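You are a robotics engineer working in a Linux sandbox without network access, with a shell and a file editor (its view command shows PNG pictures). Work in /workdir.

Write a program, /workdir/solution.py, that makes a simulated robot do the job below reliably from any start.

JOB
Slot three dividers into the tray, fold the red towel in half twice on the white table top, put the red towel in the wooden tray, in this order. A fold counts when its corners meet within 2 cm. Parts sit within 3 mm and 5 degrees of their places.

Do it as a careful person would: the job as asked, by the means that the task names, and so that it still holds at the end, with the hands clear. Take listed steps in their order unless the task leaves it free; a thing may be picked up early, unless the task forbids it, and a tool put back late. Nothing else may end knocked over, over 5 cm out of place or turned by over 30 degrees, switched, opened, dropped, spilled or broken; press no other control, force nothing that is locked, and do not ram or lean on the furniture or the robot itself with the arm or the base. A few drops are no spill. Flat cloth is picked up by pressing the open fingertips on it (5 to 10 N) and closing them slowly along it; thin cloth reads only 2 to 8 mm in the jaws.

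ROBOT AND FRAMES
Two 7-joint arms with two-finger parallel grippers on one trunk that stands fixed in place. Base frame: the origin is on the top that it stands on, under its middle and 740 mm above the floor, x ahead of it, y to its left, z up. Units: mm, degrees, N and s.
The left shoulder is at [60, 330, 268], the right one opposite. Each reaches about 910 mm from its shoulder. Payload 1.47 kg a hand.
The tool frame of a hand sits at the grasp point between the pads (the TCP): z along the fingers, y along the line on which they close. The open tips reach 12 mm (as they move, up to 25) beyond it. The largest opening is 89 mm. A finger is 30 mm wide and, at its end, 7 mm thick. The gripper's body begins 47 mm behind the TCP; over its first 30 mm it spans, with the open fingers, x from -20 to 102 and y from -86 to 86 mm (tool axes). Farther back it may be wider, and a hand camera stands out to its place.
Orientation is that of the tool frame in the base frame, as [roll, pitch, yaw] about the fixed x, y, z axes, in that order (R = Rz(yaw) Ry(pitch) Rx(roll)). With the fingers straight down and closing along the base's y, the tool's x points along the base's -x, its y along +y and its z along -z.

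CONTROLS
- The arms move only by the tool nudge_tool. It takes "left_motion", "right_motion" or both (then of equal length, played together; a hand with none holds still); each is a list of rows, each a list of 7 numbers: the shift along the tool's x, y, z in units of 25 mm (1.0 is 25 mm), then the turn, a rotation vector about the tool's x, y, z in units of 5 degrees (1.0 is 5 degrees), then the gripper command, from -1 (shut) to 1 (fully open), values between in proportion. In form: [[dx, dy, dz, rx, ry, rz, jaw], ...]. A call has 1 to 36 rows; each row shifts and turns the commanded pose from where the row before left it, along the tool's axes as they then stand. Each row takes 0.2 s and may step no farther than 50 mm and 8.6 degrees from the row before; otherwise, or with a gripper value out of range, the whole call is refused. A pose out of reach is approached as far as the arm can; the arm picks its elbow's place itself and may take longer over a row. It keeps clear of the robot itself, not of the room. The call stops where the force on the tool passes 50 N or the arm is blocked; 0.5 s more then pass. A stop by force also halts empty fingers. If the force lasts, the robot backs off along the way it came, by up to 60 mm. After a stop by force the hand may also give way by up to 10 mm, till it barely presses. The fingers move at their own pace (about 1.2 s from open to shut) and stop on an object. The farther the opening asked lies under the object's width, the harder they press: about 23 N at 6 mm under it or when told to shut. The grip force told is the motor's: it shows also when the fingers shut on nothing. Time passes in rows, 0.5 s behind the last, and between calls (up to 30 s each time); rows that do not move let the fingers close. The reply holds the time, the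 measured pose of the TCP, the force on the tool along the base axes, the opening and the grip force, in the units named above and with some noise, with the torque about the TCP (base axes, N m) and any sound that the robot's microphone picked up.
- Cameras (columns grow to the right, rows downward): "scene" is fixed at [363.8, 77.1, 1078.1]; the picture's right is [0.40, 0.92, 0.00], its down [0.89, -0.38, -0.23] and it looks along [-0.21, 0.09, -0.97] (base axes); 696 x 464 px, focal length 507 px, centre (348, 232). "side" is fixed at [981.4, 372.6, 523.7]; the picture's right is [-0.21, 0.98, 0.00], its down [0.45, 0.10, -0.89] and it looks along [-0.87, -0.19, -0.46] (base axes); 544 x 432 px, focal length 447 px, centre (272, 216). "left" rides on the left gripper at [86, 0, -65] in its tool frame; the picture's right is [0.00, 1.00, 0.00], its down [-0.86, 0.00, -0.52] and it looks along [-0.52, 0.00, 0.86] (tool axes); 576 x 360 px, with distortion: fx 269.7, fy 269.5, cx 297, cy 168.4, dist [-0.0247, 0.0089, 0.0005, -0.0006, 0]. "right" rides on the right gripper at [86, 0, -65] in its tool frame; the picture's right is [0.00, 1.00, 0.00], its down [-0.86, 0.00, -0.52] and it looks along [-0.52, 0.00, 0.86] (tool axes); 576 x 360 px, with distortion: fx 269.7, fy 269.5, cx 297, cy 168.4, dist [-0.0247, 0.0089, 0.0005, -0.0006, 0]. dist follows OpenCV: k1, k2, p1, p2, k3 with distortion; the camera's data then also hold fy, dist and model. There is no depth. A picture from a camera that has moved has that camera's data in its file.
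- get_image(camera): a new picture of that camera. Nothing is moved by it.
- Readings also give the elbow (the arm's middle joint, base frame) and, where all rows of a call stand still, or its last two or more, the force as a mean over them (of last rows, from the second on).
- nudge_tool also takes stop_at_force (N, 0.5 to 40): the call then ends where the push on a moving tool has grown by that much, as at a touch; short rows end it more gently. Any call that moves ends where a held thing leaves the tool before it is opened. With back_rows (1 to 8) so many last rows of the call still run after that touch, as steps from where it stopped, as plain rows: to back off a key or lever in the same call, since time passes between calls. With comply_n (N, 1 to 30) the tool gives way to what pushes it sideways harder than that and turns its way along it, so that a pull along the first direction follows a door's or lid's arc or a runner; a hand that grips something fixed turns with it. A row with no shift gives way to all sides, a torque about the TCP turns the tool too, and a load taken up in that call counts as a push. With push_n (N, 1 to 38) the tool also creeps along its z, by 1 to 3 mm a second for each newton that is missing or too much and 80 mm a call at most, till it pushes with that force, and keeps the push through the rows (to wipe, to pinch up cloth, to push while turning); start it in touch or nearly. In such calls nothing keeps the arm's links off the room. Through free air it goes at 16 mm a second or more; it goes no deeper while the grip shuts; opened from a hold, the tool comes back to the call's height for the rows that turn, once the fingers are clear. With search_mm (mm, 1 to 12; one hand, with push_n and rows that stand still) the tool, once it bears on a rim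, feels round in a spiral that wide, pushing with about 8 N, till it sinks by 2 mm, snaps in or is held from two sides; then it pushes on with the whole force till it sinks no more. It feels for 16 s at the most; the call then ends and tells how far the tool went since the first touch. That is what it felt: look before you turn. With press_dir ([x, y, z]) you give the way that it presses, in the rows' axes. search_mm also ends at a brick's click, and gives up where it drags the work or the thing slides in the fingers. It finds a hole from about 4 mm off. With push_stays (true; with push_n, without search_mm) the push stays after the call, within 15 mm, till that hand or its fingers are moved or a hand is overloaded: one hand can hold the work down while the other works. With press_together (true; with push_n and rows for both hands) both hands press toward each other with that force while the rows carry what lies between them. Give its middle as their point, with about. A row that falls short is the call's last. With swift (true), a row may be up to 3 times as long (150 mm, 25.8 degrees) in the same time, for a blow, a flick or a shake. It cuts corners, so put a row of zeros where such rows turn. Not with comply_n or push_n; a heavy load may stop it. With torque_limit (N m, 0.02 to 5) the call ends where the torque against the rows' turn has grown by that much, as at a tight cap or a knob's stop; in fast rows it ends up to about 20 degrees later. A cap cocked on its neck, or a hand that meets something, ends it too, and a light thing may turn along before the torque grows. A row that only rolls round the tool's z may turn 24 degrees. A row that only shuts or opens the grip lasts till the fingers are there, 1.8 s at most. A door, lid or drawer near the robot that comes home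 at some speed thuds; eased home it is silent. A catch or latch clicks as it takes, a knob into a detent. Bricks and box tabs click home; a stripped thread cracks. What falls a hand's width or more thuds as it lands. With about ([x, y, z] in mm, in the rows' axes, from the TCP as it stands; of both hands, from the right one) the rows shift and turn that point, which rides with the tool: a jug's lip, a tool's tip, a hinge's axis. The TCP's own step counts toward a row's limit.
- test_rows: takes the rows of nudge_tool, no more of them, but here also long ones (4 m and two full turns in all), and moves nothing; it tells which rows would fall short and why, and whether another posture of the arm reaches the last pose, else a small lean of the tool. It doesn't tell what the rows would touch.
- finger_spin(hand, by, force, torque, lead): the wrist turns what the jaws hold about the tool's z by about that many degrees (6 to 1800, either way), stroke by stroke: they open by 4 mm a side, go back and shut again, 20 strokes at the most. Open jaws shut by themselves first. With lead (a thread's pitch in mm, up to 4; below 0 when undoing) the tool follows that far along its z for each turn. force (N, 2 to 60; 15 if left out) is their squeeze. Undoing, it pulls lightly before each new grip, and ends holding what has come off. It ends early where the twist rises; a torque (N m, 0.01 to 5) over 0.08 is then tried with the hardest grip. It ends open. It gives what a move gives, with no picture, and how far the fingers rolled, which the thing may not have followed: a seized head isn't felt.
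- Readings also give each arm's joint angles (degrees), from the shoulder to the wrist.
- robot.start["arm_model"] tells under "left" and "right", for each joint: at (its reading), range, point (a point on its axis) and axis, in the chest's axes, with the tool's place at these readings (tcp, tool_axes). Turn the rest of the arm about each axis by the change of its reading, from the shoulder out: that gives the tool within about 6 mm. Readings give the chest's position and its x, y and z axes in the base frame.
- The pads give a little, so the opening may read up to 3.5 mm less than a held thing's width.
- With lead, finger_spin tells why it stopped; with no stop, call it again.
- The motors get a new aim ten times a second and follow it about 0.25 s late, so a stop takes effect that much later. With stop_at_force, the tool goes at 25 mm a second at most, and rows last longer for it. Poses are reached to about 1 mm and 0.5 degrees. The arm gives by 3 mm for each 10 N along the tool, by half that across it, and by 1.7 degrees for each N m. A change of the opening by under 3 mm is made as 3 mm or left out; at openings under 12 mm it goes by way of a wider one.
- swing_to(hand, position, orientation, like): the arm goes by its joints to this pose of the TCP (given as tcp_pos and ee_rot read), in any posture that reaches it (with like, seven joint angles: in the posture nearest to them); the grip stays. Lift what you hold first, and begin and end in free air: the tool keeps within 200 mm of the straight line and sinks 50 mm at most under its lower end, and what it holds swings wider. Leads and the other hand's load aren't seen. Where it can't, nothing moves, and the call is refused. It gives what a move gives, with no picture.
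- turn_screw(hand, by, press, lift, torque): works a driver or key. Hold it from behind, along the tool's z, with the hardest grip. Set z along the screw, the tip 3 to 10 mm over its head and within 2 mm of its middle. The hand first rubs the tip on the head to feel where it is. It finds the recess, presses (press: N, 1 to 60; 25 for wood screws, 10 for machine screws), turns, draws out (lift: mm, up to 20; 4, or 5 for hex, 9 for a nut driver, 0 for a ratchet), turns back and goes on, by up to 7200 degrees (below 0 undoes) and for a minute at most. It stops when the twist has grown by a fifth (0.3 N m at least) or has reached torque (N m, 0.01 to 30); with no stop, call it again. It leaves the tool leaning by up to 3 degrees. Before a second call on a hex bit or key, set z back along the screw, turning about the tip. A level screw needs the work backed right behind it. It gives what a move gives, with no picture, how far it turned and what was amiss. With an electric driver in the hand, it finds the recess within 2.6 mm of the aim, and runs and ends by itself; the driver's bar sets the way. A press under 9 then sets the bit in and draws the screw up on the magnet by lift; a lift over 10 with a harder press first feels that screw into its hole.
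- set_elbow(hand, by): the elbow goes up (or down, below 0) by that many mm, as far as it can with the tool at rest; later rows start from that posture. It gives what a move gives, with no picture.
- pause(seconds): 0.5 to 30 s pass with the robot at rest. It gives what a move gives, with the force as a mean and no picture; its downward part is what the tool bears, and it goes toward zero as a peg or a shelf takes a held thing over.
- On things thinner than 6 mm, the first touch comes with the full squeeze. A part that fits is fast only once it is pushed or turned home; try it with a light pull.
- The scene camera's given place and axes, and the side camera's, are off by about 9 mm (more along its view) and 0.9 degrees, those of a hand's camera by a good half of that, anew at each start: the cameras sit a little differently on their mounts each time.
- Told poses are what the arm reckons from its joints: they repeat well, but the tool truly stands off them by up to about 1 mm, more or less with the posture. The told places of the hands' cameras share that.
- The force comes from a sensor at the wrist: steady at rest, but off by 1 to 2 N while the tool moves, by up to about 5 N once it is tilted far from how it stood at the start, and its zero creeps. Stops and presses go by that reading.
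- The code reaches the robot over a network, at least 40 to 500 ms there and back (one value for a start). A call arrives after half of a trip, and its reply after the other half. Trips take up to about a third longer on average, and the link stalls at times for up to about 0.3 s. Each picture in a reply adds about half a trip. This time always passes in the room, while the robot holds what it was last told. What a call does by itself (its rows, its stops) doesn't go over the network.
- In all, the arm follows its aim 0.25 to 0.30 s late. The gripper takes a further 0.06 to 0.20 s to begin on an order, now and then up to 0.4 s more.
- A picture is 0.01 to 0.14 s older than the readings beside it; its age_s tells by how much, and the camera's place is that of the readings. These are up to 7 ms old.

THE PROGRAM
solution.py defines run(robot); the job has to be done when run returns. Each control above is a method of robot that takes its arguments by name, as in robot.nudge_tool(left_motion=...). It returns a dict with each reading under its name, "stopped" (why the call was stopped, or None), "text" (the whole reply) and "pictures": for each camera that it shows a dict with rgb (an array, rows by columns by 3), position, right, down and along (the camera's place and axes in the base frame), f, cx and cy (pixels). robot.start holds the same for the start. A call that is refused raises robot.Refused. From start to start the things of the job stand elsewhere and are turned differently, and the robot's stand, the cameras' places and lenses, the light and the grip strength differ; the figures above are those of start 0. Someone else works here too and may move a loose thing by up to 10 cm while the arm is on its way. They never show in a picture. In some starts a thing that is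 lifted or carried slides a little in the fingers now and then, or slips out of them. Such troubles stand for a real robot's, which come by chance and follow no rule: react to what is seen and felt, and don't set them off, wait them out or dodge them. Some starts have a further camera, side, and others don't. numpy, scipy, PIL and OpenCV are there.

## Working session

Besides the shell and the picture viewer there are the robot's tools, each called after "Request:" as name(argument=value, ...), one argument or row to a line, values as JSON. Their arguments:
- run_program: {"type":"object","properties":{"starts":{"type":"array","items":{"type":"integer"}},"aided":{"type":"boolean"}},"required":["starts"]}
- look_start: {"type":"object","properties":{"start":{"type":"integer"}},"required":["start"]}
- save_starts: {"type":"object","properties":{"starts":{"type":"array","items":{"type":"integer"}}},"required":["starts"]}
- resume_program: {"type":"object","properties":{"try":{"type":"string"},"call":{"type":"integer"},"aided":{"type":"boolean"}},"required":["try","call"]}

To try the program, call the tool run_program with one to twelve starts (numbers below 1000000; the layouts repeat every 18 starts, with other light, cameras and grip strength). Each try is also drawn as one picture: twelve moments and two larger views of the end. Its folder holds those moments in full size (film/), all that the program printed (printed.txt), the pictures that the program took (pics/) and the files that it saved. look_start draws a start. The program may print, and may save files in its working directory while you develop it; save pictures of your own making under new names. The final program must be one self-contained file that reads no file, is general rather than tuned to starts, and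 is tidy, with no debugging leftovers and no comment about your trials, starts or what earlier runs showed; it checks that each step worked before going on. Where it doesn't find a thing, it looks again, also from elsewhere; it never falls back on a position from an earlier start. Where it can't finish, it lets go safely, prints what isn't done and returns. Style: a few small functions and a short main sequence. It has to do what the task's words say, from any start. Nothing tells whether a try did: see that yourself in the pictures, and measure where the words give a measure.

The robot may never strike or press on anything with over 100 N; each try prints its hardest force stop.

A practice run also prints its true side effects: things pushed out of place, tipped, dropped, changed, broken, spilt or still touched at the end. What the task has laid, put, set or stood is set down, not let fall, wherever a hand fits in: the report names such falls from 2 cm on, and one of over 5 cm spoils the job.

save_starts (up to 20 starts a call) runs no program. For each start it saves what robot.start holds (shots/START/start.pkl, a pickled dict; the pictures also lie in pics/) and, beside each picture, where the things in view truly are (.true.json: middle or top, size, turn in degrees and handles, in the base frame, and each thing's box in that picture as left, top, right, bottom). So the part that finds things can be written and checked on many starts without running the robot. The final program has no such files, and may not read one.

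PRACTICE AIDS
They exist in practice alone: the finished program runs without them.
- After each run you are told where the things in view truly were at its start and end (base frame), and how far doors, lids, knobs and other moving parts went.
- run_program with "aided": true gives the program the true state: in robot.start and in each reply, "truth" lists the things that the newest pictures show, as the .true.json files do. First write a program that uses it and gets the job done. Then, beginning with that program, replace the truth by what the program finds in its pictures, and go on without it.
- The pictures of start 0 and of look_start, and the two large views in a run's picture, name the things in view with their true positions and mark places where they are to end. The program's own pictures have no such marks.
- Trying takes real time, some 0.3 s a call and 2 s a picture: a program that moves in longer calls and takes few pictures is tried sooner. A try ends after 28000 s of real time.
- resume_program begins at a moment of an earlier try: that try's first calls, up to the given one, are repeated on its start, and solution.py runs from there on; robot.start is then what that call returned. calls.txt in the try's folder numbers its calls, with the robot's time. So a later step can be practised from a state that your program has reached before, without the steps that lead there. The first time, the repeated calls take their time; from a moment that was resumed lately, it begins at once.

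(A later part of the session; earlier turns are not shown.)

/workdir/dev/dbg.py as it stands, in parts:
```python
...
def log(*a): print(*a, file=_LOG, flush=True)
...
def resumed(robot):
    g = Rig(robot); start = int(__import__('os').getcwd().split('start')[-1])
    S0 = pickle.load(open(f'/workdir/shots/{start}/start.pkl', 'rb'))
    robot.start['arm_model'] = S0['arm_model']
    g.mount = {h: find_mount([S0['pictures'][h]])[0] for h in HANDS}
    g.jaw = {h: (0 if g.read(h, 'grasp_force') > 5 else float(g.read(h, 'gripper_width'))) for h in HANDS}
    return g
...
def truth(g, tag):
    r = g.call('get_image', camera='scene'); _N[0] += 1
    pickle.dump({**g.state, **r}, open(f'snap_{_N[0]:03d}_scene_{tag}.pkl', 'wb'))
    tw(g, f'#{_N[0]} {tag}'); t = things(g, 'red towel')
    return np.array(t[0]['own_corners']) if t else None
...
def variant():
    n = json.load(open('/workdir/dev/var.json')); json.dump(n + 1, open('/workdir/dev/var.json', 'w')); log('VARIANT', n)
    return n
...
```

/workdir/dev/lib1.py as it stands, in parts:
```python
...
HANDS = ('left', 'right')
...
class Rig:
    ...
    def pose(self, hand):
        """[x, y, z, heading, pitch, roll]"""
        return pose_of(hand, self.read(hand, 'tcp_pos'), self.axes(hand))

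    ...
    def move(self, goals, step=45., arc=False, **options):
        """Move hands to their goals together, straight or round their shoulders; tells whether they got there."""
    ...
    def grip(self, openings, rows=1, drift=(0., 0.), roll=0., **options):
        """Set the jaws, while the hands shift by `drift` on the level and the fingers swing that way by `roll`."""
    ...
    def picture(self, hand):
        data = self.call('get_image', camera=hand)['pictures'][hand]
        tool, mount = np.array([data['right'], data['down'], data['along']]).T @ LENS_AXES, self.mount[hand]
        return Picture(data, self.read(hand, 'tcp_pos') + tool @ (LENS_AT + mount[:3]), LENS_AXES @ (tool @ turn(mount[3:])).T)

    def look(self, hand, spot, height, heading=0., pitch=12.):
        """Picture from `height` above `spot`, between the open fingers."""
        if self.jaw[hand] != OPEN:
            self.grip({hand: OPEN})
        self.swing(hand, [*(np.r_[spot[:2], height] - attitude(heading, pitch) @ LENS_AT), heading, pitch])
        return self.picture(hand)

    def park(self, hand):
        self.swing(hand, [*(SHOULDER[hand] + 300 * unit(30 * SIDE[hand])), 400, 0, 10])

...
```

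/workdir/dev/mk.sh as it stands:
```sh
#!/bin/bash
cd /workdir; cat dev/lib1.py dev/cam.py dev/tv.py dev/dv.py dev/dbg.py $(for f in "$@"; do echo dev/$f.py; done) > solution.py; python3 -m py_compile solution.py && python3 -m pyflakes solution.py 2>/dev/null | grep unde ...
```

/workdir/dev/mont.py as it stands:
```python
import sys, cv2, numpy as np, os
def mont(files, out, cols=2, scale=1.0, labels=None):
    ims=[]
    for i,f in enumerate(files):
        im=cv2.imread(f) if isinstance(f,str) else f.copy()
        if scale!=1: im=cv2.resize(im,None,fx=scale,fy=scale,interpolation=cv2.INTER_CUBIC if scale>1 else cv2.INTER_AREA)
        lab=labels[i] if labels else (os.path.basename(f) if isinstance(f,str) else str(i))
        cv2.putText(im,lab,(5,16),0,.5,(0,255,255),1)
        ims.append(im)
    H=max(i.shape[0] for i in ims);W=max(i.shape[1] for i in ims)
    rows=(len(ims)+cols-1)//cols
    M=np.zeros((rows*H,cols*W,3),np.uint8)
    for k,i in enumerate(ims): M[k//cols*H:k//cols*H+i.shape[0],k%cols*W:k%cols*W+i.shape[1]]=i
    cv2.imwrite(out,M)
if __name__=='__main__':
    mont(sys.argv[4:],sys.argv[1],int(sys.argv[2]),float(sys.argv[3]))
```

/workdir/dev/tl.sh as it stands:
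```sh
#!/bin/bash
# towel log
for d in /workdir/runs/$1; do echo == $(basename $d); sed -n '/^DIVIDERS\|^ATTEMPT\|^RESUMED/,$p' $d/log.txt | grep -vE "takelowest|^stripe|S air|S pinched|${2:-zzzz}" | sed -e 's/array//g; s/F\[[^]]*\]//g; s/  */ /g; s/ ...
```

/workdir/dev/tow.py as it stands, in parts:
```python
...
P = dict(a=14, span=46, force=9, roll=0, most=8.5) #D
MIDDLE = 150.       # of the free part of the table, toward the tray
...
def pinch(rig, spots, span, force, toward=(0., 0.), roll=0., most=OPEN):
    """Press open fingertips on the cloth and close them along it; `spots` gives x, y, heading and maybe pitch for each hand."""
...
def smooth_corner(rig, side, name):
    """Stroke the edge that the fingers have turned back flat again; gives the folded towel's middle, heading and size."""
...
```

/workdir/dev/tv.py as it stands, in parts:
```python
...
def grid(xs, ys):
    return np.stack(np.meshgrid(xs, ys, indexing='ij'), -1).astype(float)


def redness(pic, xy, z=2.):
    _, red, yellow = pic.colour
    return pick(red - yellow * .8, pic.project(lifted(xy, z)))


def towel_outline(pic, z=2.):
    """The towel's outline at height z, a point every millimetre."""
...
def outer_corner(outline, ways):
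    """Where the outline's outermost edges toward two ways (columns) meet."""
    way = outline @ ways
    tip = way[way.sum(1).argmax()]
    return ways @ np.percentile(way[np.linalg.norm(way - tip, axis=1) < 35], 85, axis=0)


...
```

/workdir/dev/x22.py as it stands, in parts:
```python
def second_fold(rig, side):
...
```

```bash
cd /workdir; ls runs | tail -32; for r in 084 095; do echo == $r; dev/tl.sh "$r*" 'ELBOW|stripe|lowest|corner' 230 | tail -42; done
```

```text
068_start8
069_start8
070_start8
071_start8
072_start8
073_start8
074_start8
075_start8
076_start8
077_start8
078_start8
079_start8
080_start8
081_start8
082_start8
083_start8
084_start12
085_start8
086_start8
087_start8
088_start8
089_start8
090_start8
091_start8
092_start8
093_start0
094_start10
095_start10
096_start10
097_start10
098_start10
099_start10
== 084
length 382.49
length 533.86
 S taut 544 c 151 | l [350 133 400 85 0 0] w1.9 | r [ 349 -412 400 -85 0 0] w1.6 
spots {'left': ([374.2,-96. ]),'right': ([ 349.9,-225. ])}
 T #32 takeedge c 162 ([[260,136,127],[382,-75,4],[288,-378,2],[354,-200,1]],0.34,129.0,'spread',529)
 S closed c 167 | l [260 129 125 85 0 0] w1.9 | r [347 -78 26 -52 0 0] w2.8 
names {'right': 1,'left': 0}
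 S taut 270 c 174 | l [350 -15 480 85 0 0] w1.9 | r [ 350 -284 480 -85 0 0] w2.8 
 T #33 curtain c 177 ([[549,-12,463],[564,-296,421],[576,-330,58],[566,-18,65]],0.12,469.0,'spread',515)
 T #34 firstfold c 186 ([[226,-2,3],[221,-286,2],[497,-344,7],[497,-21,1]],0.79,22.0,'spread',436)
edges [ 342.5 -178.4] -2.03 314.52
front 498.0 -0.14
spots [ 283. -176.3] {'left': [283.92,-40.94,87.96],'right': [282.82,-311.60,-92.03]}
 S closed c 194 | l [285 -42 26 88 0 0] w2.5 | r [ 284 -311 26 -92 0 0] w2.5 
 S taut 283 c 199 | l [350 -10 271 85 0 0] w2.5 | r [ 350 -290 270 -85 -1 0] w2.5 
 T #35 double c 202 ([[518,14,27],[511,-301,30],[517,-314,24],[516,5,26]],0.05,242.0,'spread',328)
 T #36 secondfold c 211 ([[409,9,1],[402,-311,1],[403,-323,6],[417,0,2]],0.51,18.0,'spread',332)
rect [ 306.3 -153.8] -1.91 [208.5 324.2] 0.98
 S closed c 218 | l [376 -39 30 -1 -10 0] w6.8 | r [216 -30 27 180 0 -1] w4.7 
 T #37 secondfold c 224 ([[401,-76,45],[407,-185,1],[411,-194,6],[400,-76,67]],0.29,83.0,'spread',133)
 T #38 secondfold c 225 ([[401,-76,45],[407,-185,1],[411,-194,6],[400,-76,67]],0.29,83.0,'spread',133)
seen {'right': ([ 206. ,-199.4]),'left': ([ 409.8,-195. ])} bite 46.57
 T #39 seepacket c 235 ([[405,-186,12],[407,-187,1],[411,-197,7],[411,-194,14]],0.26,25.0,'spread',15)
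packet [ 302. -118.9] 3.15 [210.5 159.5] 0.97
stack [ 410.4 -192.8] [4.2 7.2]
 T #40 seepacket c 243 ([[404,-198,8],[408,-187,1],[411,-197,7],[412,-196,8]],0.25,22.0,'spread',13)
packet [ 302.6 -120.7] 1.92 [211. 157.2] 0.98
stack [ 411.2 -195.6] [ 6.1 -2.9]
 T #41 seepacket c 251 ([[402,-215,6],[409,-201,1],[412,-210,6],[412,-210,8]],0.26,21.0,'spread',16)
packet [ 307.8 -128.3] -2.07 [210.6 157. ] 0.98
stack [ 410.7 -212.2] [ 5.3 -0.6]
FOLDED 0 251
 T #42 seepacket c 253 ([[402,-215,6],[409,-201,1],[412,-210,6],[412,-210,8]],0.26,21.0,'spread',16)
packet [ 307.8 -128.3] -1.75 [210.6 157. ] 0.98
 S closed c 258  | r [ 260 -126 28 -92 0 -1] w8.1 
 T #43 hanging c 262 ([[379,-214,79],[353,-186,62],[353,-209,67],[380,-211,75]],0.07,277.0,'spread',41)
 T #44 ready c 266 ([[426,-638,51],[399,-611,34],[399,-633,40],[427,-635,48]],0.07,250.0,'spread',41)
 T #45 laid c 270 ([[202,-642,16],[207,-627,8],[201,-647,13],[200,-646,16]],0.21,68.0,'spread',21)
 T #46 seepacket c 275 ([[202,-642,16],[207,-627,8],[201,-647,13],[200,-646,16]],0.23,59.0,'spread',21)
packet [ 101.5 -560.6] -1.62 [206.4 166. ] 0.91
stack [ 204.4 -647.2] [4.6 5.9]
STOWED
== 095
 T #11 diagonal c 49 ([[365,406,373],[383,117,238],[351,-108,401],[324,83,136]],0.21,411.0,'spread',514)
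 S closed c 62 | l [196 396 75 85 0 0] w1.6 | r [372 195 26 -43 0 0] w2.0 
names {'right': 1,'left': 0}
 S taut 306 c 75 | l [350 303 480 85 0 0] w1.6 | r [350 -2 479 -85 0 0] w2.0 
 T #13 curtain c 78 ([[562,325,434],[563,3,405],[529,-9,39],[555,316,56]],0.09,443.0,'spread',518)
 T #14 firstfold c 87 ([[181,329,3],[225,14,3],[460,37,-110],[451,357,-51]],0.66,24.0,'spread',419)
front 457.0 -0.41
 T #15 frontend c 89 ([[181,329,3],[225,14,3],[460,37,-110],[451,357,-51]],0.66,24.0,'spread',419)
seeming 69.16
ends {'left': ([301.5,290.4]),'right': ([351.2,40.8])} 11.25 299.44
 S closed c 97 | l [300 289 26 102 0 0] w2.4 | r [347 42 26 -78 0 0] w2.8 
 S taut 277 c 101 | l [350 288 270 85 0 0] w2.4 | r [350 12 270 -85 0 0] w2.8 
 T #16 double c 104 ([[510,318,29],[505,-2,26],[536,-16,27],[521,311,25]],0.07,242.0,'spread',335)
 T #17 secondfold c 113 ([[399,325,1],[412,3,1],[413,-11,1],[405,318,3]],0.51,15.0,'spread',336)
rect [304.9 154.1] 1.70 [207. 325.2] 0.98
 S closed c 120 | l [215 35 27 180 0 1] w14.0 | r [371 38 28 1 -10 -1] w12.4 
 S again c 124 | l [ 214 38 28 -180 0 1] w11.2 | r [370 41 28 1 -10 0] w13.2 
 S again c 128 | l [214 39 27 180 0 1] w5.6 | r [370 42 28 1 -10 0] w12.8 
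 S again c 132 | l [214 39 27 180 0 1] w5.6 | r [370 43 28 1 -10 0] w13.2 
 T #18 secondfold c 138 ([[403,209,1],[267,-32,1],[398,74,59],[410,199,3]],0.33,76.0,'spread',276)
 T #19 secondfold c 139 ([[403,209,1],[267,-32,1],[398,73,59],[410,199,3]],0.33,76.0,'spread',276)
seen {'left': ([200.7,211.9]),'right': ([408.8,212. ])} bite 49.95
 T #20 seepacket c 149 ([[403,209,1],[260,25,1],[406,206,4],[410,199,3]],0.28,26.0,'spread',233)
packet [300.3 121.3] -1.30 [208. 175.5] 0.95
stack [407.4 207.5] [36.5 6.6]
 T #21 seepacket c 157 ([[403,209,1],[260,25,1],[406,206,4],[410,199,3]],0.28,26.0,'spread',233)
packet [299.8 121.2] -1.30 [208.8 175.5] 0.95
stack [407.3 206.6] [-8.3 6. ]
FOLDED (([299.8,121.2]),-1.30,([208.8,175.5]),1) 157
 P 22 inspecttray call 160
tray 0.81 [220. 550.] 0
rim [221.6,551.23,0.05] 0.63
seated 1.0 -96.0 98.0
seated 1.0 -96.0 99.0
seated 1.0 -95.0 98.0
 S closed c 166 | l [260 121 29 89 0 0] w8.0  
 T #23 hanging c 170 ([[385,107,1],[385,55,168],[395,172,50],[395,114,2]],0.12,251.0,'spread',176)
 T #24 laid c 178 ([[458,509,-7],[293,487,41],[394,647,8],[461,539,-10]],0.29,61.0,'spread',192)
 T #25 seepacket c 183 ([[459,512,-9],[297,487,41],[394,647,8],[463,541,-11]],0.3,60.0,'spread',189)
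packet [322.5 540.8] 13.47 [221.6 223.4] 0.80
stack [390.3 655.1] [2.6 2.2]
STOWED
```

```bash
cd /workdir; dev/tl.sh '079*' 'ELBOW' 200 | tail -14; dev/tl.sh '07[01]*' 'ELBOW' 200 | tail -24; ls runs/079_start8 | head -20; grep -n "def second_fold" -A42 runs/079_start8/solution.py 2>/dev/null | tail -50; nproc
```

```text
== 079_start8
== 070_start8
== 071_start8
calls.txt
film
film.png
log.txt
pics
printed.txt
snap_001_left_secondfold.pkl
snap_002_right_pinched.pkl
snap_003_left_secondfold.pkl
snap_004_right_secondfold.pkl
snap_005_right_laid.pkl
snap_006_right_off.pkl
snap_007_left_secondfold.pkl
solution.py
947-    for way, other, depth in ((ways[:, 1], ways[:, 0], max(short[1], 0) + 16), (ways[:, 0], ways[:, 1], max(short[0], 0) + 10)):
948-        azimuth = bearing(corner - SHOULDER[hand])
949-        heading, start = azimuth + wrap(bearing(other) - azimuth, 180), corner + 15 * way - 13 * other
950-        z = z or touch(rig, hand, start, heading) + .4
951-        for out, up, step in ((0, 25, 25), (0, 0, 6), (-8 - depth, 0, 4), (0, 1, 6), (0, 25, 25)):
952-            rig.move({hand: [*(start + out * way), z + up, heading]}, step)
--
1017:def second_fold(rig, side, gather):
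1018-    near, far = HANDS[::side]
1019-    out, inset, pitch = {near: -1, far: 1}, {near: 8, far: 44}, {near: 0, far: -10}
1020-    outline = towel_outline(rig.look(near, [380, 80 * side], 300), 3)
1021-    ends = {hand: outer_corner(outline, np.diag([out[hand], -side])) for hand in out}
1022-    need(pinch(rig, {hand: [*(ends[hand] + [-inset[hand] * out[hand] + 4 * (hand == far), (gather / 2 - 4) * side]), 90 - 90 * out[hand], pitch[hand]] for hand in out}, gather + 8, 7, (0, side), 150 / (gather + 8), 7.5), 'missed')
1023-    rig.picture(far, 'pinched')
1024-    span = rig.pose(far)[0] - rig.pose(near)[0]
1025-    reach = ends[far][0] - rig.pose(far)[0]
1026-    bite = np.mean([(rig.pose(hand)[1] - ends[hand][1]) * side for hand in out]); log('bite', bite)
1027-    aim = {near: np.array([208., 190 * side]), far: np.array([208. + span, 190 * side])}
1028-
1029-    def at(short, z, roll=0):
1030-        return {hand: [*(aim[hand] - [0, short * side]), z, 90 - 90 * out[hand], pitch[hand], -roll * side * out[hand] * (1 if hand == far else .5)] for hand in out}
1031-
1032-    carry(rig, [at(180, 105), at(200, 172), at(162, 145)])
1033-    for short, z in ((100, 85),):
1034-        carry(rig, [at(short, z)], 10)
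1035-        seen = {hand: outer_corner(towel_outline(rig.picture(hand)), np.diag([out[hand], side])) for hand in out}
1036-        log('seen', seen)
1037-        aim = {far: seen[far] - [reach, 0], near: np.array([seen[far][0] - reach - span, seen[near][1]])}
1038-    carry(rig, [at(bite + 16, 58, 15), at(bite - 8, 38, 25)], 8)
1039-    rig.picture(far, 'laid'); show(rig)
1040-    rig.grip(dict.fromkeys(HANDS, 30), 3)
1041-    rig.move(at(bite - 12, 85, 10), 10)
1042-    rig.picture(far, 'off')
1043-    rig.move(at(90, 220))
1044-    rig.park(far)
1045-    rig.look(near, [370, 110 * side], 250)
1046-
1047-def stow(rig, side, place):
1048-    hand = HANDS[::side][0]
1049-    centre, heading, size, _ = rectangle(towel_outline(rig.look(hand, [370, 110 * side], 300), 5))
1050-    log('packet', centre, heading, size)
1051-    spot = centre - (size[1] / 2 - 28) * unit(heading + 90 * side)
1052-    need(pinch(rig, {hand: [*spot, heading + 180]}, 72, 6, unit(heading + 90 * side), 4.5), 'the folded towel was not caught')
1053-    rig.picture(hand, 'spine')
1054-    def at(xy, z, h): return {hand: [*xy, z, h]}
1055-    mid = np.array([290., 150 * side])
1056-    for a in (0, 30, 60, 90, 120, 150, 180):
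1057-        h = 180 * side + a * side
1058-        carry(rig, [at(mid + [0, a / 3 * side] + (55 + a / 4) * unit(h + 90 * side), 55, h)], 14)
1059-    rig.picture(hand, 'turned')
2
```

```bash
cd /workdir; cut -c1-220 runs/079_start8/log.txt; tail -12 runs/079_start8/solution.py; cd dev; cat sv.py base.py; python sv.py '079*' 3 'pinched,laid,off,007' 
```

```text
VARIANT 0
  T #1 secondfold t 317.4 call 3 ([[415, -11, 2], [416, 312, 1], [414, 321, 1], [415, -6, 1]], 0.51, 9.0, 'spread', 332)
  S closed t 333.5 call 10 | l [ 213   18   27 -180    0    2] F[0.9, -0.8, 7.1] w2.8 | r [374  19  28   1  -9  -1] F[-1.7, -1.5, 8.8] w2.8 
  S pinched t 334.8 call 11 | l [211  21  44 180   0   0] F[0.9, 0.2, 0.0] w2.8 | r [373  18  43   0 -11   0] F[-0.7, 0.2, -0.1] w2.8 
  T #2 pinched t 334.8 call 12 ([[412, 9, 22], [416, 307, 1], [414, 316, 1], [409, 19, 20]], 0.48, 36.0, 'spread', 307)
bite 28.0493916731344
  T #3 secondfold t 342.6 call 17 ([[409, 82, 64], [408, 202, 1], [406, 211, 1], [406, 91, 61]], 0.29, 75.0, 'spread', 143)
  T #4 secondfold t 342.6 call 18 ([[409, 81, 64], [408, 202, 1], [406, 211, 1], [406, 91, 61]], 0.29, 75.0, 'spread', 144)
seen {'left': array([190., 210.]), 'right': array([404.9, 211.8])}
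SHORT 348.6 left hand out of reach, approached as far as the arm can: row 4 (row 4: the arm would meet the robot's body; short by 8.0 mm and 1.0 degrees)
  T #5 laid t 348.6 call 21 ([[403, 177, 23], [410, 202, 1], [409, 211, 1], [401, 183, 15]], 0.26, 32.0, 'spread', 40)
  S  t 348.6 call 21 | l [202 184  43 180   0  11] F[0.3, 0.1, -0.6] w2.8 | r [364 192  38   0 -10 -25] F[-0.8, 0.4, 0.5] w2.8 
  T #6 off t 352.3 call 24 ([[403, 213, 18], [411, 204, 1], [409, 212, 1], [400, 187, 10]], 0.26, 27.0, 'spread', 28)
  T #7 secondfold t 364.3 call 30 ([[403, 213, 18], [411, 204, 1], [409, 212, 1], [400, 187, 10]], 0.26, 27.0, 'spread', 28)
    carry(rig, [at([place[0], 390 * side], 100, 0), at([place[0], 470 * side], 100, 0)], 12)
    rig.picture(hand, 'rim')
    carry(rig, [at([place[0], 510 * side], 80, 0), at([place[0], 545 * side], 60, 0), at([place[0], 590 * side], 42, 0)], 10)
    rig.picture(hand, 'in')
    rig.grip({hand: 36}, 3)
    rig.move(at([place[0], 590 * side], 110, 0), 12)
    rig.look(hand, place + [40, 0], 280)

@guarded
def run(robot):
    rig = resumed(robot); rig.truth = robot.start.get('truth', [])
    second_fold(rig, 1, (30, 22)[variant() % 2])
# raw snaps: sv.py runs cols pats scale
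exec(open('/workdir/dev/base.py').read())
cols=int(sys.argv[2]); sc=float(sys.argv[4]) if len(sys.argv)>4 else 1
ims=[];labs=[]
for f in files(sys.argv[1],sys.argv[3]):
    s,pic=load(f); C=own(s); im=pic.data['rgb'][:,:,::-1]; k=sc*(.78 if 'scene' in f else 1)
    im=cv2.resize(np.clip(im*(200/np.percentile(im,90)),0,255).astype(np.uint8),None,fx=k,fy=k,interpolation=cv2.INTER_AREA)
    if C is not None:
        for i,(u,v) in enumerate((pic.project(C)*k).clip(-999,2999).astype(int).tolist()):
            cv2.circle(im,(u,v),2,(0,255,0),-1); cv2.putText(im,str(i),(u+5,v),0,.5,(255,0,0),1)
    ims.append(im); labs.append(f.split('/')[-2].split('_start')[1]+' '+f.split('/')[-1][5:-4])
mont(ims,'/workdir/view/a.png',cols,1,labs)
import sys,pickle,glob,time,os
sys.path.insert(0,'/workdir/dev')
exec(''.join(open(f'/workdir/dev/{n}.py').read() for n in ('lib1','cam','tv','dv')))
LOG=[]
def log(*a): LOG.append(' '.join(map(str,a)))
from mont import mont
np.set_printoptions(precision=1,suppress=True,linewidth=200)
_M={}
def mount_of(st,h):
    if (st,h) not in _M: _M[st,h]=find_mount([pickle.load(open(f'/workdir/shots/{st}/start.pkl','rb'))['pictures'][h]])[0]
    return _M[st,h]
def load(f):
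    S=pickle.load(open(f,'rb')); h=list(S['pictures'])[0]; p=S['pictures'][h]
    if h not in HANDS: return S,Picture({'dist':np.zeros(5),'fy':p['f'],**p},np.array(p['position']),np.array([p['right'],p['down'],p['along']]))
    if 'place' in S: return S,Picture(p,*S['place'])
    m=mount_of(int(f.split('/')[-2].split('start')[1]),h)
    R=np.array([p['right'],p['down'],p['along']]).T@LENS_AXES
    tcp=np.array(S[h+'_tcp_pos']) if h+'_tcp_pos' in S else p['position']-R@LENS_AT
    return S,Picture(p,tcp+R@(LENS_AT+m[:3]),LENS_AXES@turn(m[3:]).T@R.T)
def own(S):
    T=[t for t in S.get('truth',[]) if t['name']=='red towel']
    return np.array(T[0]['own_corners']) if T else None
def ortho(pic,c,S,res=1.,z=2.,ang=0):
    s=np.arange(-S/2,S/2,res); g=grid(s,s)@turn([0,0,ang])[:2,:2].T
    uv=pic.project(lifted(g+c[:2],z)).astype(np.float32); rgb=pic.data['rgb']
    return np.clip(cv2.remap(np.ascontiguousarray(rgb[:,:,::-1]),uv[...,0],uv[...,1],cv2.INTER_LINEAR)*(210/np.percentile(rgb,90)),0,255).astype(np.uint8)
def files(runs,pats):
    return [f for r in runs.split(',') for d in sorted(glob.glob('/workdir/runs/'+r)) for f in sorted(glob.glob(d+'/snap_*')) if any(p in f.split('/')[-1] for p in pats.split(','))]
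```

View /workdir/view/a.png

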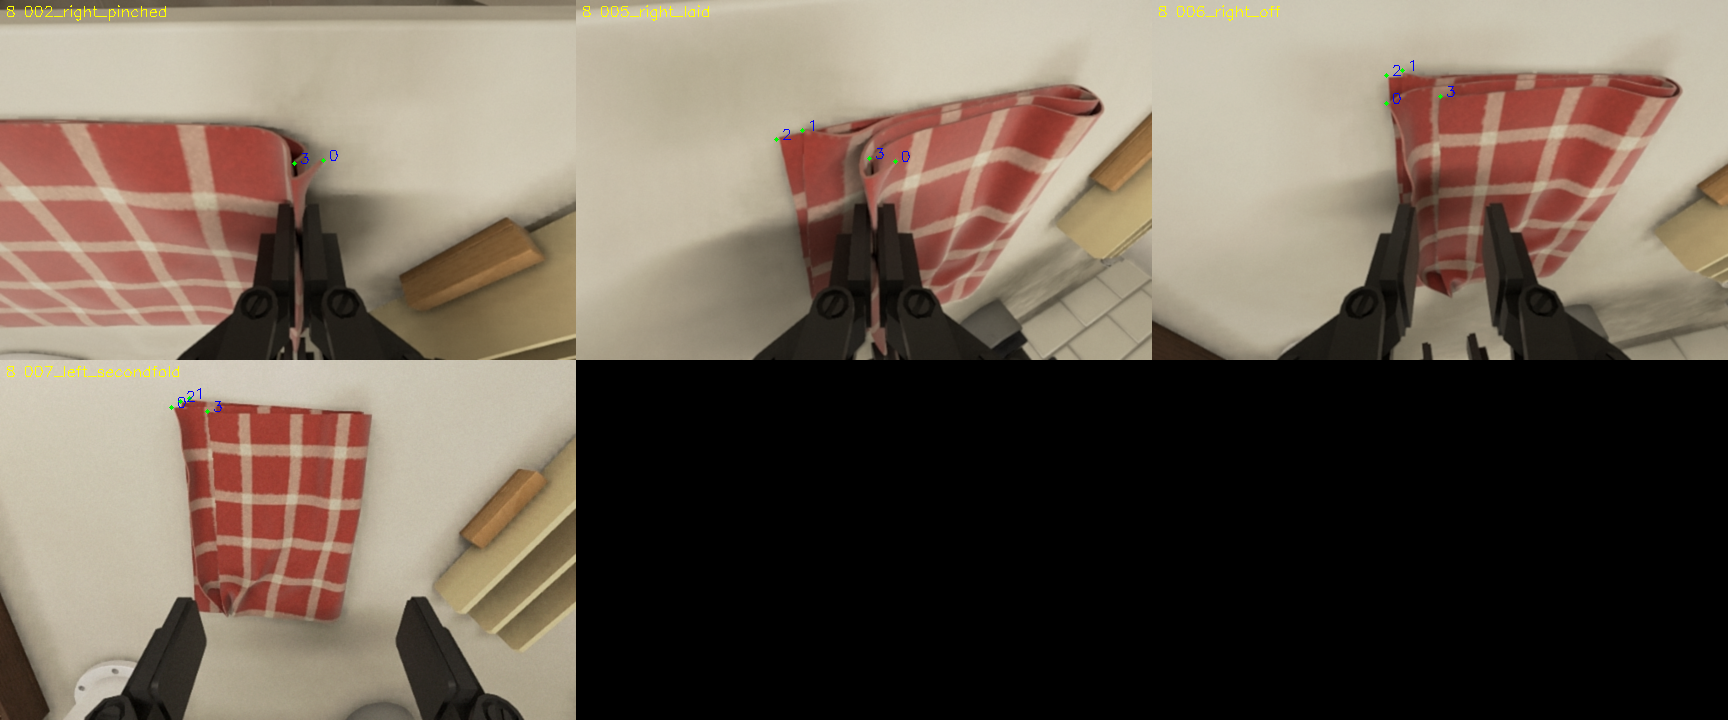

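```bash
cd /workdir/dev; cat > x23.py <<'E'
@guarded
def run(robot):
    rig = resumed(robot); side = 1; log('RESUMED'); P.update(a=-4, span=42, force=7, roll=3.5, most=7.5); P.update(VARS[variant()]); log('VAR', P)
    try:
        second_fold(rig, side)
        smooth_corner(rig, side, 1)
    except Setback as e:
        log('SETBACK', e); truth(rig, 'setback')
VARS = [{}, {}]
E
echo 0 > var.json; ./mk.sh div tow x23
```

```text
(no output)
```

Request:
resume_program(
  try="095_start10",
  call=244,
  aided=true,
)

```text
start 10: the program ran to its end; ended at 471 s after 15 calls; force stops 0; side effects: lt towel is still touched; picture: runs/100_start10/film.png
truly, at the start (base frame, mm): tray divider middle [296.0, -152.0, 30.0], turned 173.0 degrees; tray divider middle [301.0, -112.0, 30.0], turned 173.0 degrees; tray divider middle [306.0, -72.0, 30.0], turned 173.0 degrees; red towel middle [234.0, 74.0, 20.0], its own corners [[328.0, 141.0, 1.0], [240.0, 188.0, 23.0], [83.0, 20.0, 1.0], [293.0, -11.0, 3.0]], 26% lying open; white table top top [100.0, 200.0, 0.0], turned 90.0 degrees; wooden tray top [274.0, 550.0, 6.0], turned 90.0 degrees; wooden tray middle [222.0, 550.0, 20.0], turned 90.0 degrees; slotted block middle [301.0, -112.0, 11.0], turned 173.0 degrees
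truly, at the end (base frame, mm): tray divider middle [145.0, 551.0, 30.0], turned -90.0 degrees; tray divider middle [110.0, 552.0, 30.0], turned -90.0 degrees; tray divider middle [74.0, 551.0, 30.0], turned -90.0 degrees; red towel middle [297.0, 130.0, 14.0], its own corners [[397.0, 291.0, 1.0], [384.0, -30.0, 1.0], [404.0, 7.0, 70.0], [402.0, 284.0, 3.0]], 48% lying open; white table top top [100.0, 200.0, 0.0], turned 90.0 degrees; wooden tray top [275.0, 551.0, 6.0], turned 90.0 degrees; slotted block middle [301.0, -112.0, 11.0], turned 173.0 degrees
```

```bash
cd /workdir/dev; ./tl.sh '100*' zzz 200; python sv.py '100*' 3 'secondfold,seepacket' .8
```

```text
== 100_start10
RESUMED
VARIANT 0
VAR {'a': -4,'span': 42,'force': 7,'roll': 3.5,'most': 7.5}
 T #1 secondfold c 4 ([[399,325,1],[412,3,1],[413,-11,1],[405,318,3]],0.51,15.0,'spread',336)
rect [304.7 154.7] 1.69 [207.3 325.2] 0.98
 S closed c 11 | l [214 25 27 180 -1 1] w2.4 | r [370 29 28 1 -10 -1] w2.8 
 T #2 raised c 14 ([[397,291,1],[384,-30,1],[405,7,70],[402,284,3]],0.48,86.0,'spread',321)
SETBACK layer lost
 T #3 setback c 15 ([[397,291,1],[384,-30,1],[404,7,70],[402,284,3]],0.48,86.0,'spread',321)
```

```bash
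cd /workdir/dev; cat > x24.py <<'E'
def take_doubled_edge(rig, side, outline):
    near, far = HANDS[::side]
    out, inset, pitch = {near: -1, far: 1}, {near: 8, far: 40}, {near: 0, far: -10}
    for _ in range(3):
        ends = {hand: outer_corner(outline, np.diag([out[hand], -side])) for hand in out}
        log('ends', ends)
        spots = {hand: [*(ends[hand] + [-inset[hand] * out[hand], (P['a'] + P['span'] / 2) * side]), 90 - 90 * out[hand], pitch[hand]] for hand in out}
        caught = pinch(rig, spots, P['span'], P['force'], (0, side), P['roll'], P['most'])
        held = {hand: rig.pose(hand) for hand in out}
        rig.move({hand: pose + [0, 22 * side, 8, 0, 0, 0] for hand, pose in held.items()}, 10)
        pic = rig.picture(far, 'check')
        left = redness(pic, rig.pose(far)[:2] + grid(np.arange(5, 35, 3), -side * np.arange(12, 60, 4)))
        log('left', np.nanmean(left, 0).round(2).tolist())
        if caught and np.nanmean(left[:, 5]) < .3:
            return
        rig.move({hand: pose + [0, P['back'] * side, -12, 0, 0, 0] for hand, pose in held.items()}, 8)
        rig.grip(dict.fromkeys(HANDS, 30), 3)
        rig.move({hand: pose + [0, 0, 130, 0, 0, 0] for hand, pose in held.items()}, 25)
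        rig.park(far)
        outline = towel_outline(rig.look(near, [380, MIDDLE * side], 360), 3)

@guarded
def run(robot):
    rig = resumed(robot); side = 1; log('RESUMED'); P.update(a=-4, span=42, force=7, roll=3.5, most=7.5, back=0); P.update(VARS[variant()]); log('VAR', P)
    try:
        rig.park('right')
        take_doubled_edge(rig, side, towel_outline(rig.look('left', [380, MIDDLE * side], 360), 3))
        rig.move({hand: rig.pose(hand) + [0, 0, 40, 0, 0, 0] for hand in HANDS}); rig.picture('right', 'raised')
    except Setback as e:
        log('SETBACK', e); truth(rig, 'setback')
VARS = [{}, {}]
E
echo 0 > var.json; ./mk.sh div tow x24
```

```text
(no output)
```

Request:
resume_program(
  try="095_start10",
  call=244,
  aided=true,
)

```text
start 10: the program ran to its end; ended at 472 s after 16 calls; force stops 0; side effects: lt towel is still touched; picture: runs/101_start10/film.png
truly, at the start (base frame, mm): tray divider middle [296.0, -152.0, 30.0], turned 173.0 degrees; tray divider middle [301.0, -112.0, 30.0], turned 173.0 degrees; tray divider middle [306.0, -72.0, 30.0], turned 173.0 degrees; red towel middle [234.0, 74.0, 20.0], its own corners [[328.0, 141.0, 1.0], [240.0, 188.0, 23.0], [83.0, 20.0, 1.0], [293.0, -11.0, 3.0]], 26% lying open; white table top top [100.0, 200.0, 0.0], turned 90.0 degrees; wooden tray top [274.0, 550.0, 6.0], turned 90.0 degrees; wooden tray middle [222.0, 550.0, 20.0], turned 90.0 degrees; slotted block middle [301.0, -112.0, 11.0], turned 173.0 degrees
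truly, at the end (base frame, mm): tray divider middle [145.0, 551.0, 30.0], turned -90.0 degrees; tray divider middle [110.0, 552.0, 30.0], turned -90.0 degrees; tray divider middle [74.0, 551.0, 30.0], turned -90.0 degrees; red towel middle [300.0, 159.0, 12.0], its own corners [[395.0, 322.0, 1.0], [389.0, -1.0, 1.0], [411.0, 46.0, 69.0], [401.0, 314.0, 3.0]], 48% lying open; white table top top [100.0, 200.0, 0.0], turned 90.0 degrees; wooden tray top [275.0, 551.0, 6.0], turned 90.0 degrees; slotted block middle [301.0, -112.0, 11.0], turned 173.0 degrees
```

```bash
cd /workdir/dev; ./tl.sh '101*' zzz 200; python sv.py '101*' 3 'snap' 1
```

```text
== 101_start10
RESUMED
VARIANT 0
VAR {'a': -4,'span': 42,'force': 7,'roll': 3.5,'most': 7.5,'back': 0}
 T #1 run c 4 ([[399,325,1],[412,3,1],[413,-11,1],[405,318,3]],0.51,15.0,'spread',336)
ends {'left': ([205.,-9.]),'right': ([411.,-9.])}
 S closed c 11 | l [214 25 27 180 -1 1] w2.8 | r [370 28 28 1 -10 -1] w2.8 
 T #2 check c 14 ([[395,322,1],[402,0,1],[411,47,29],[401,315,3]],0.48,43.0,'spread',322)
left [0.68,0.67,0.66,0.31,0.15,0.23,0.66,0.68,0.69,0.33,-0.0,0.0]
 T #3 raised c 16 ([[395,322,1],[389,-1,1],[411,46,69],[401,314,3]],0.48,83.0,'spread',323)
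```

View /workdir/view/a.png

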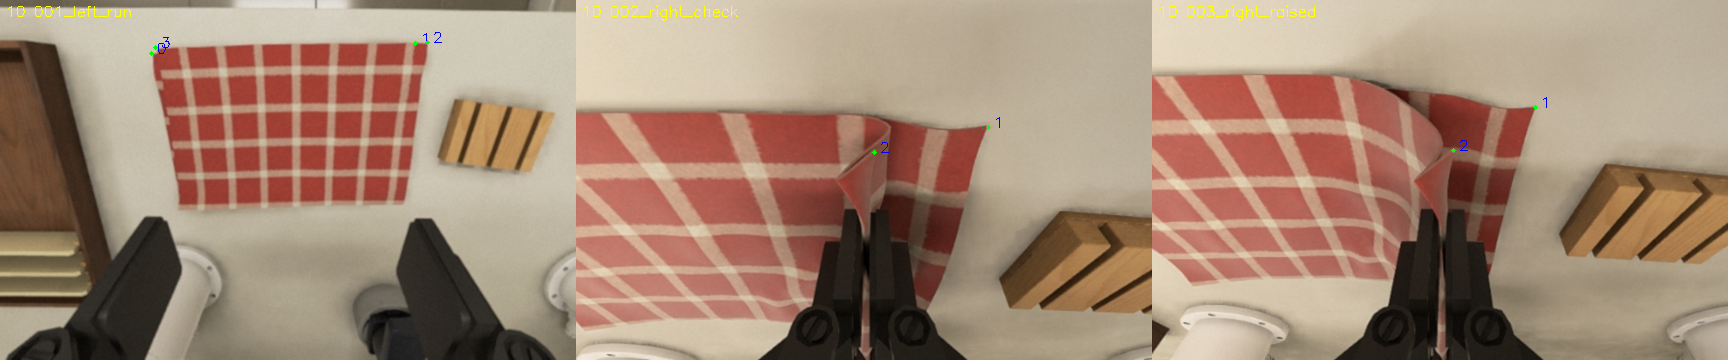

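```bash
cd /workdir/dev; sed -i 's/np.nanmean(left\[:, 5\]) < .3/np.nanmean(left[:, 4:9]) < .2/' x24.py; echo 0 > var.json; ./mk.sh div tow x24
```

```text
(no output)
```

Request:
resume_program(
  try="095_start10",
  call=244,
  aided=true,
)

```text
start 10: the program ran to its end; ended at 471 s after 16 calls; force stops 0; side effects: lt towel is still touched; picture: runs/102_start10/film.png
truly, at the start (base frame, mm): tray divider middle [296.0, -152.0, 30.0], turned 173.0 degrees; tray divider middle [301.0, -112.0, 30.0], turned 173.0 degrees; tray divider middle [306.0, -72.0, 30.0], turned 173.0 degrees; red towel middle [234.0, 74.0, 20.0], its own corners [[328.0, 141.0, 1.0], [240.0, 188.0, 23.0], [83.0, 20.0, 1.0], [293.0, -11.0, 3.0]], 26% lying open; white table top top [100.0, 200.0, 0.0], turned 90.0 degrees; wooden tray top [274.0, 550.0, 6.0], turned 90.0 degrees; wooden tray middle [222.0, 550.0, 20.0], turned 90.0 degrees; slotted block middle [301.0, -112.0, 11.0], turned 173.0 degrees
truly, at the end (base frame, mm): tray divider middle [145.0, 551.0, 30.0], turned -90.0 degrees; tray divider middle [110.0, 552.0, 30.0], turned -90.0 degrees; tray divider middle [74.0, 551.0, 30.0], turned -90.0 degrees; red towel middle [302.0, 158.0, 12.0], its own corners [[399.0, 319.0, 1.0], [392.0, -4.0, 8.0], [410.0, 46.0, 73.0], [405.0, 312.0, 3.0]], 48% lying open; white table top top [100.0, 200.0, 0.0], turned 90.0 degrees; wooden tray top [275.0, 551.0, 6.0], turned 90.0 degrees; slotted block middle [301.0, -112.0, 11.0], turned 173.0 degrees
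```

```bash
cd /workdir/dev; ./tl.sh '102*' zzz 200; python sv.py '102*' 3 'snap' 1
```

```text
== 102_start10
RESUMED
VARIANT 0
VAR {'a': -4,'span': 42,'force': 7,'roll': 3.5,'most': 7.5,'back': 0}
 T #1 run c 4 ([[399,325,1],[412,3,1],[413,-11,1],[405,318,3]],0.51,15.0,'spread',336)
ends {'left': ([205.,-9.]),'right': ([411.,-9.])}
 S closed c 11 | l [ 215 25 27 -180 0 1] w2.4 | r [371 29 29 1 -10 -1] w2.8 
 T #2 check c 14 ([[398,321,1],[407,55,25],[410,47,32],[404,314,3]],0.44,43.0,'spread',276)
left [0.51,0.12,0.0,-0.00,-0.00,-0.00,-0.0,-0.0,-0.0,0.0,0.0,-0.0]
 T #3 raised c 16 ([[399,319,1],[392,-5,7],[410,47,73],[405,312,3]],0.48,84.0,'spread',324)
```

View /workdir/view/a.png

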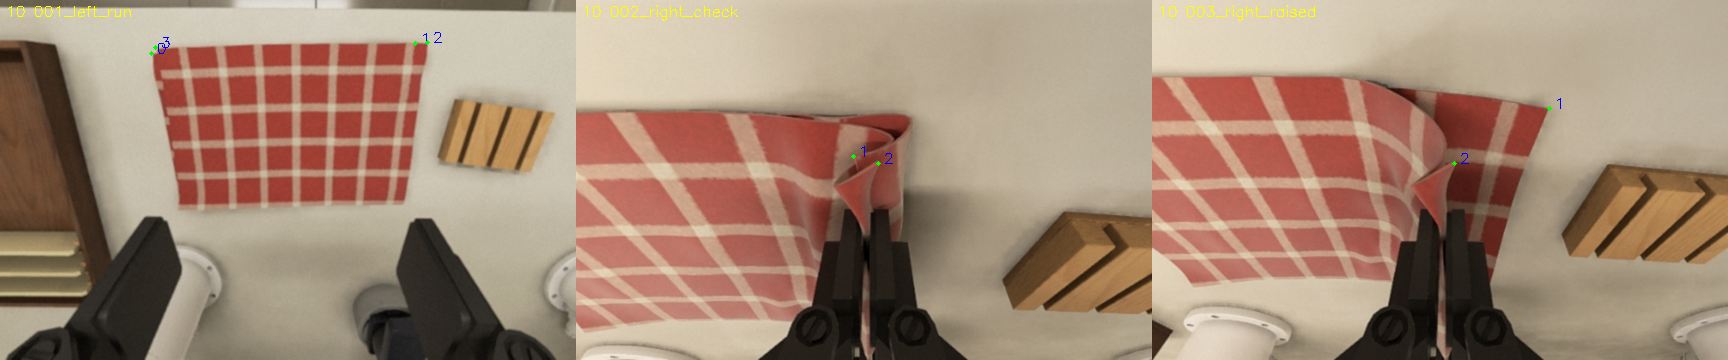

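```bash
cd /workdir/dev; sed -i 's/pose + \[0, 22 \* side, 8, 0, 0, 0\] for hand, pose in held.items()}, 10)/pose + [0, 22 * side, 60, 0, 0, 0] for hand, pose in held.items()}, 14); rig.call("pause", seconds=.5)/; s/np.arange(12, 60, 4)/np.arange(12, 80, 4)/' x24.py; sed -i 's/^        rig.move({hand: rig.pose(hand) + \[0, 0, 40.*$//' x24.py; echo 0 > var.json; ./mk.sh div tow x24
```

```text
(no output)
```

Request:
resume_program(
  try="095_start10",
  call=244,
  aided=true,
)

```text
start 10: the program ran to its end; ended at 471 s after 15 calls; force stops 0; side effects: lt towel is still touched; picture: runs/103_start10/film.png
truly, at the start (base frame, mm): tray divider middle [296.0, -152.0, 30.0], turned 173.0 degrees; tray divider middle [301.0, -112.0, 30.0], turned 173.0 degrees; tray divider middle [306.0, -72.0, 30.0], turned 173.0 degrees; red towel middle [234.0, 74.0, 20.0], its own corners [[328.0, 141.0, 1.0], [240.0, 188.0, 23.0], [83.0, 20.0, 1.0], [293.0, -11.0, 3.0]], 26% lying open; white table top top [100.0, 200.0, 0.0], turned 90.0 degrees; wooden tray top [274.0, 550.0, 6.0], turned 90.0 degrees; wooden tray middle [222.0, 550.0, 20.0], turned 90.0 degrees; slotted block middle [301.0, -112.0, 11.0], turned 173.0 degrees
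truly, at the end (base frame, mm): tray divider middle [145.0, 551.0, 30.0], turned -90.0 degrees; tray divider middle [110.0, 552.0, 30.0], turned -90.0 degrees; tray divider middle [74.0, 551.0, 30.0], turned -90.0 degrees; red towel middle [301.0, 159.0, 16.0], its own corners [[396.0, 321.0, 1.0], [383.0, 0.0, 1.0], [410.0, 43.0, 85.0], [401.0, 314.0, 3.0]], 47% lying open; white table top top [100.0, 200.0, 0.0], turned 90.0 degrees; wooden tray top [275.0, 551.0, 6.0], turned 90.0 degrees; slotted block middle [301.0, -112.0, 11.0], turned 173.0 degrees
```

```bash
cd /workdir/dev; ./tl.sh '103*' zzz 200; python sv.py '103*' 3 'snap' 1
```

```text
== 103_start10
RESUMED
VARIANT 0
VAR {'a': -4,'span': 42,'force': 7,'roll': 3.5,'most': 7.5,'back': 0}
 T #1 run c 4 ([[399,325,1],[412,3,1],[413,-11,1],[405,318,3]],0.51,15.0,'spread',336)
ends {'left': ([205.,-9.]),'right': ([411.,-9.])}
 S closed c 11 | l [214 25 27 180 -1 1] w2.4 | r [370 29 28 1 -10 -1] w2.8 
 T #2 check c 15 ([[396,321,1],[383,0,1],[410,43,85],[401,314,3]],0.47,95.0,'spread',321)
left [0.44,0.40,0.36,0.15,0.05,0.09,0.25,0.25,0.25,0.10,-0.0,-0.0,0.0,-0.0,-0.0,-0.0,-0.0]
```

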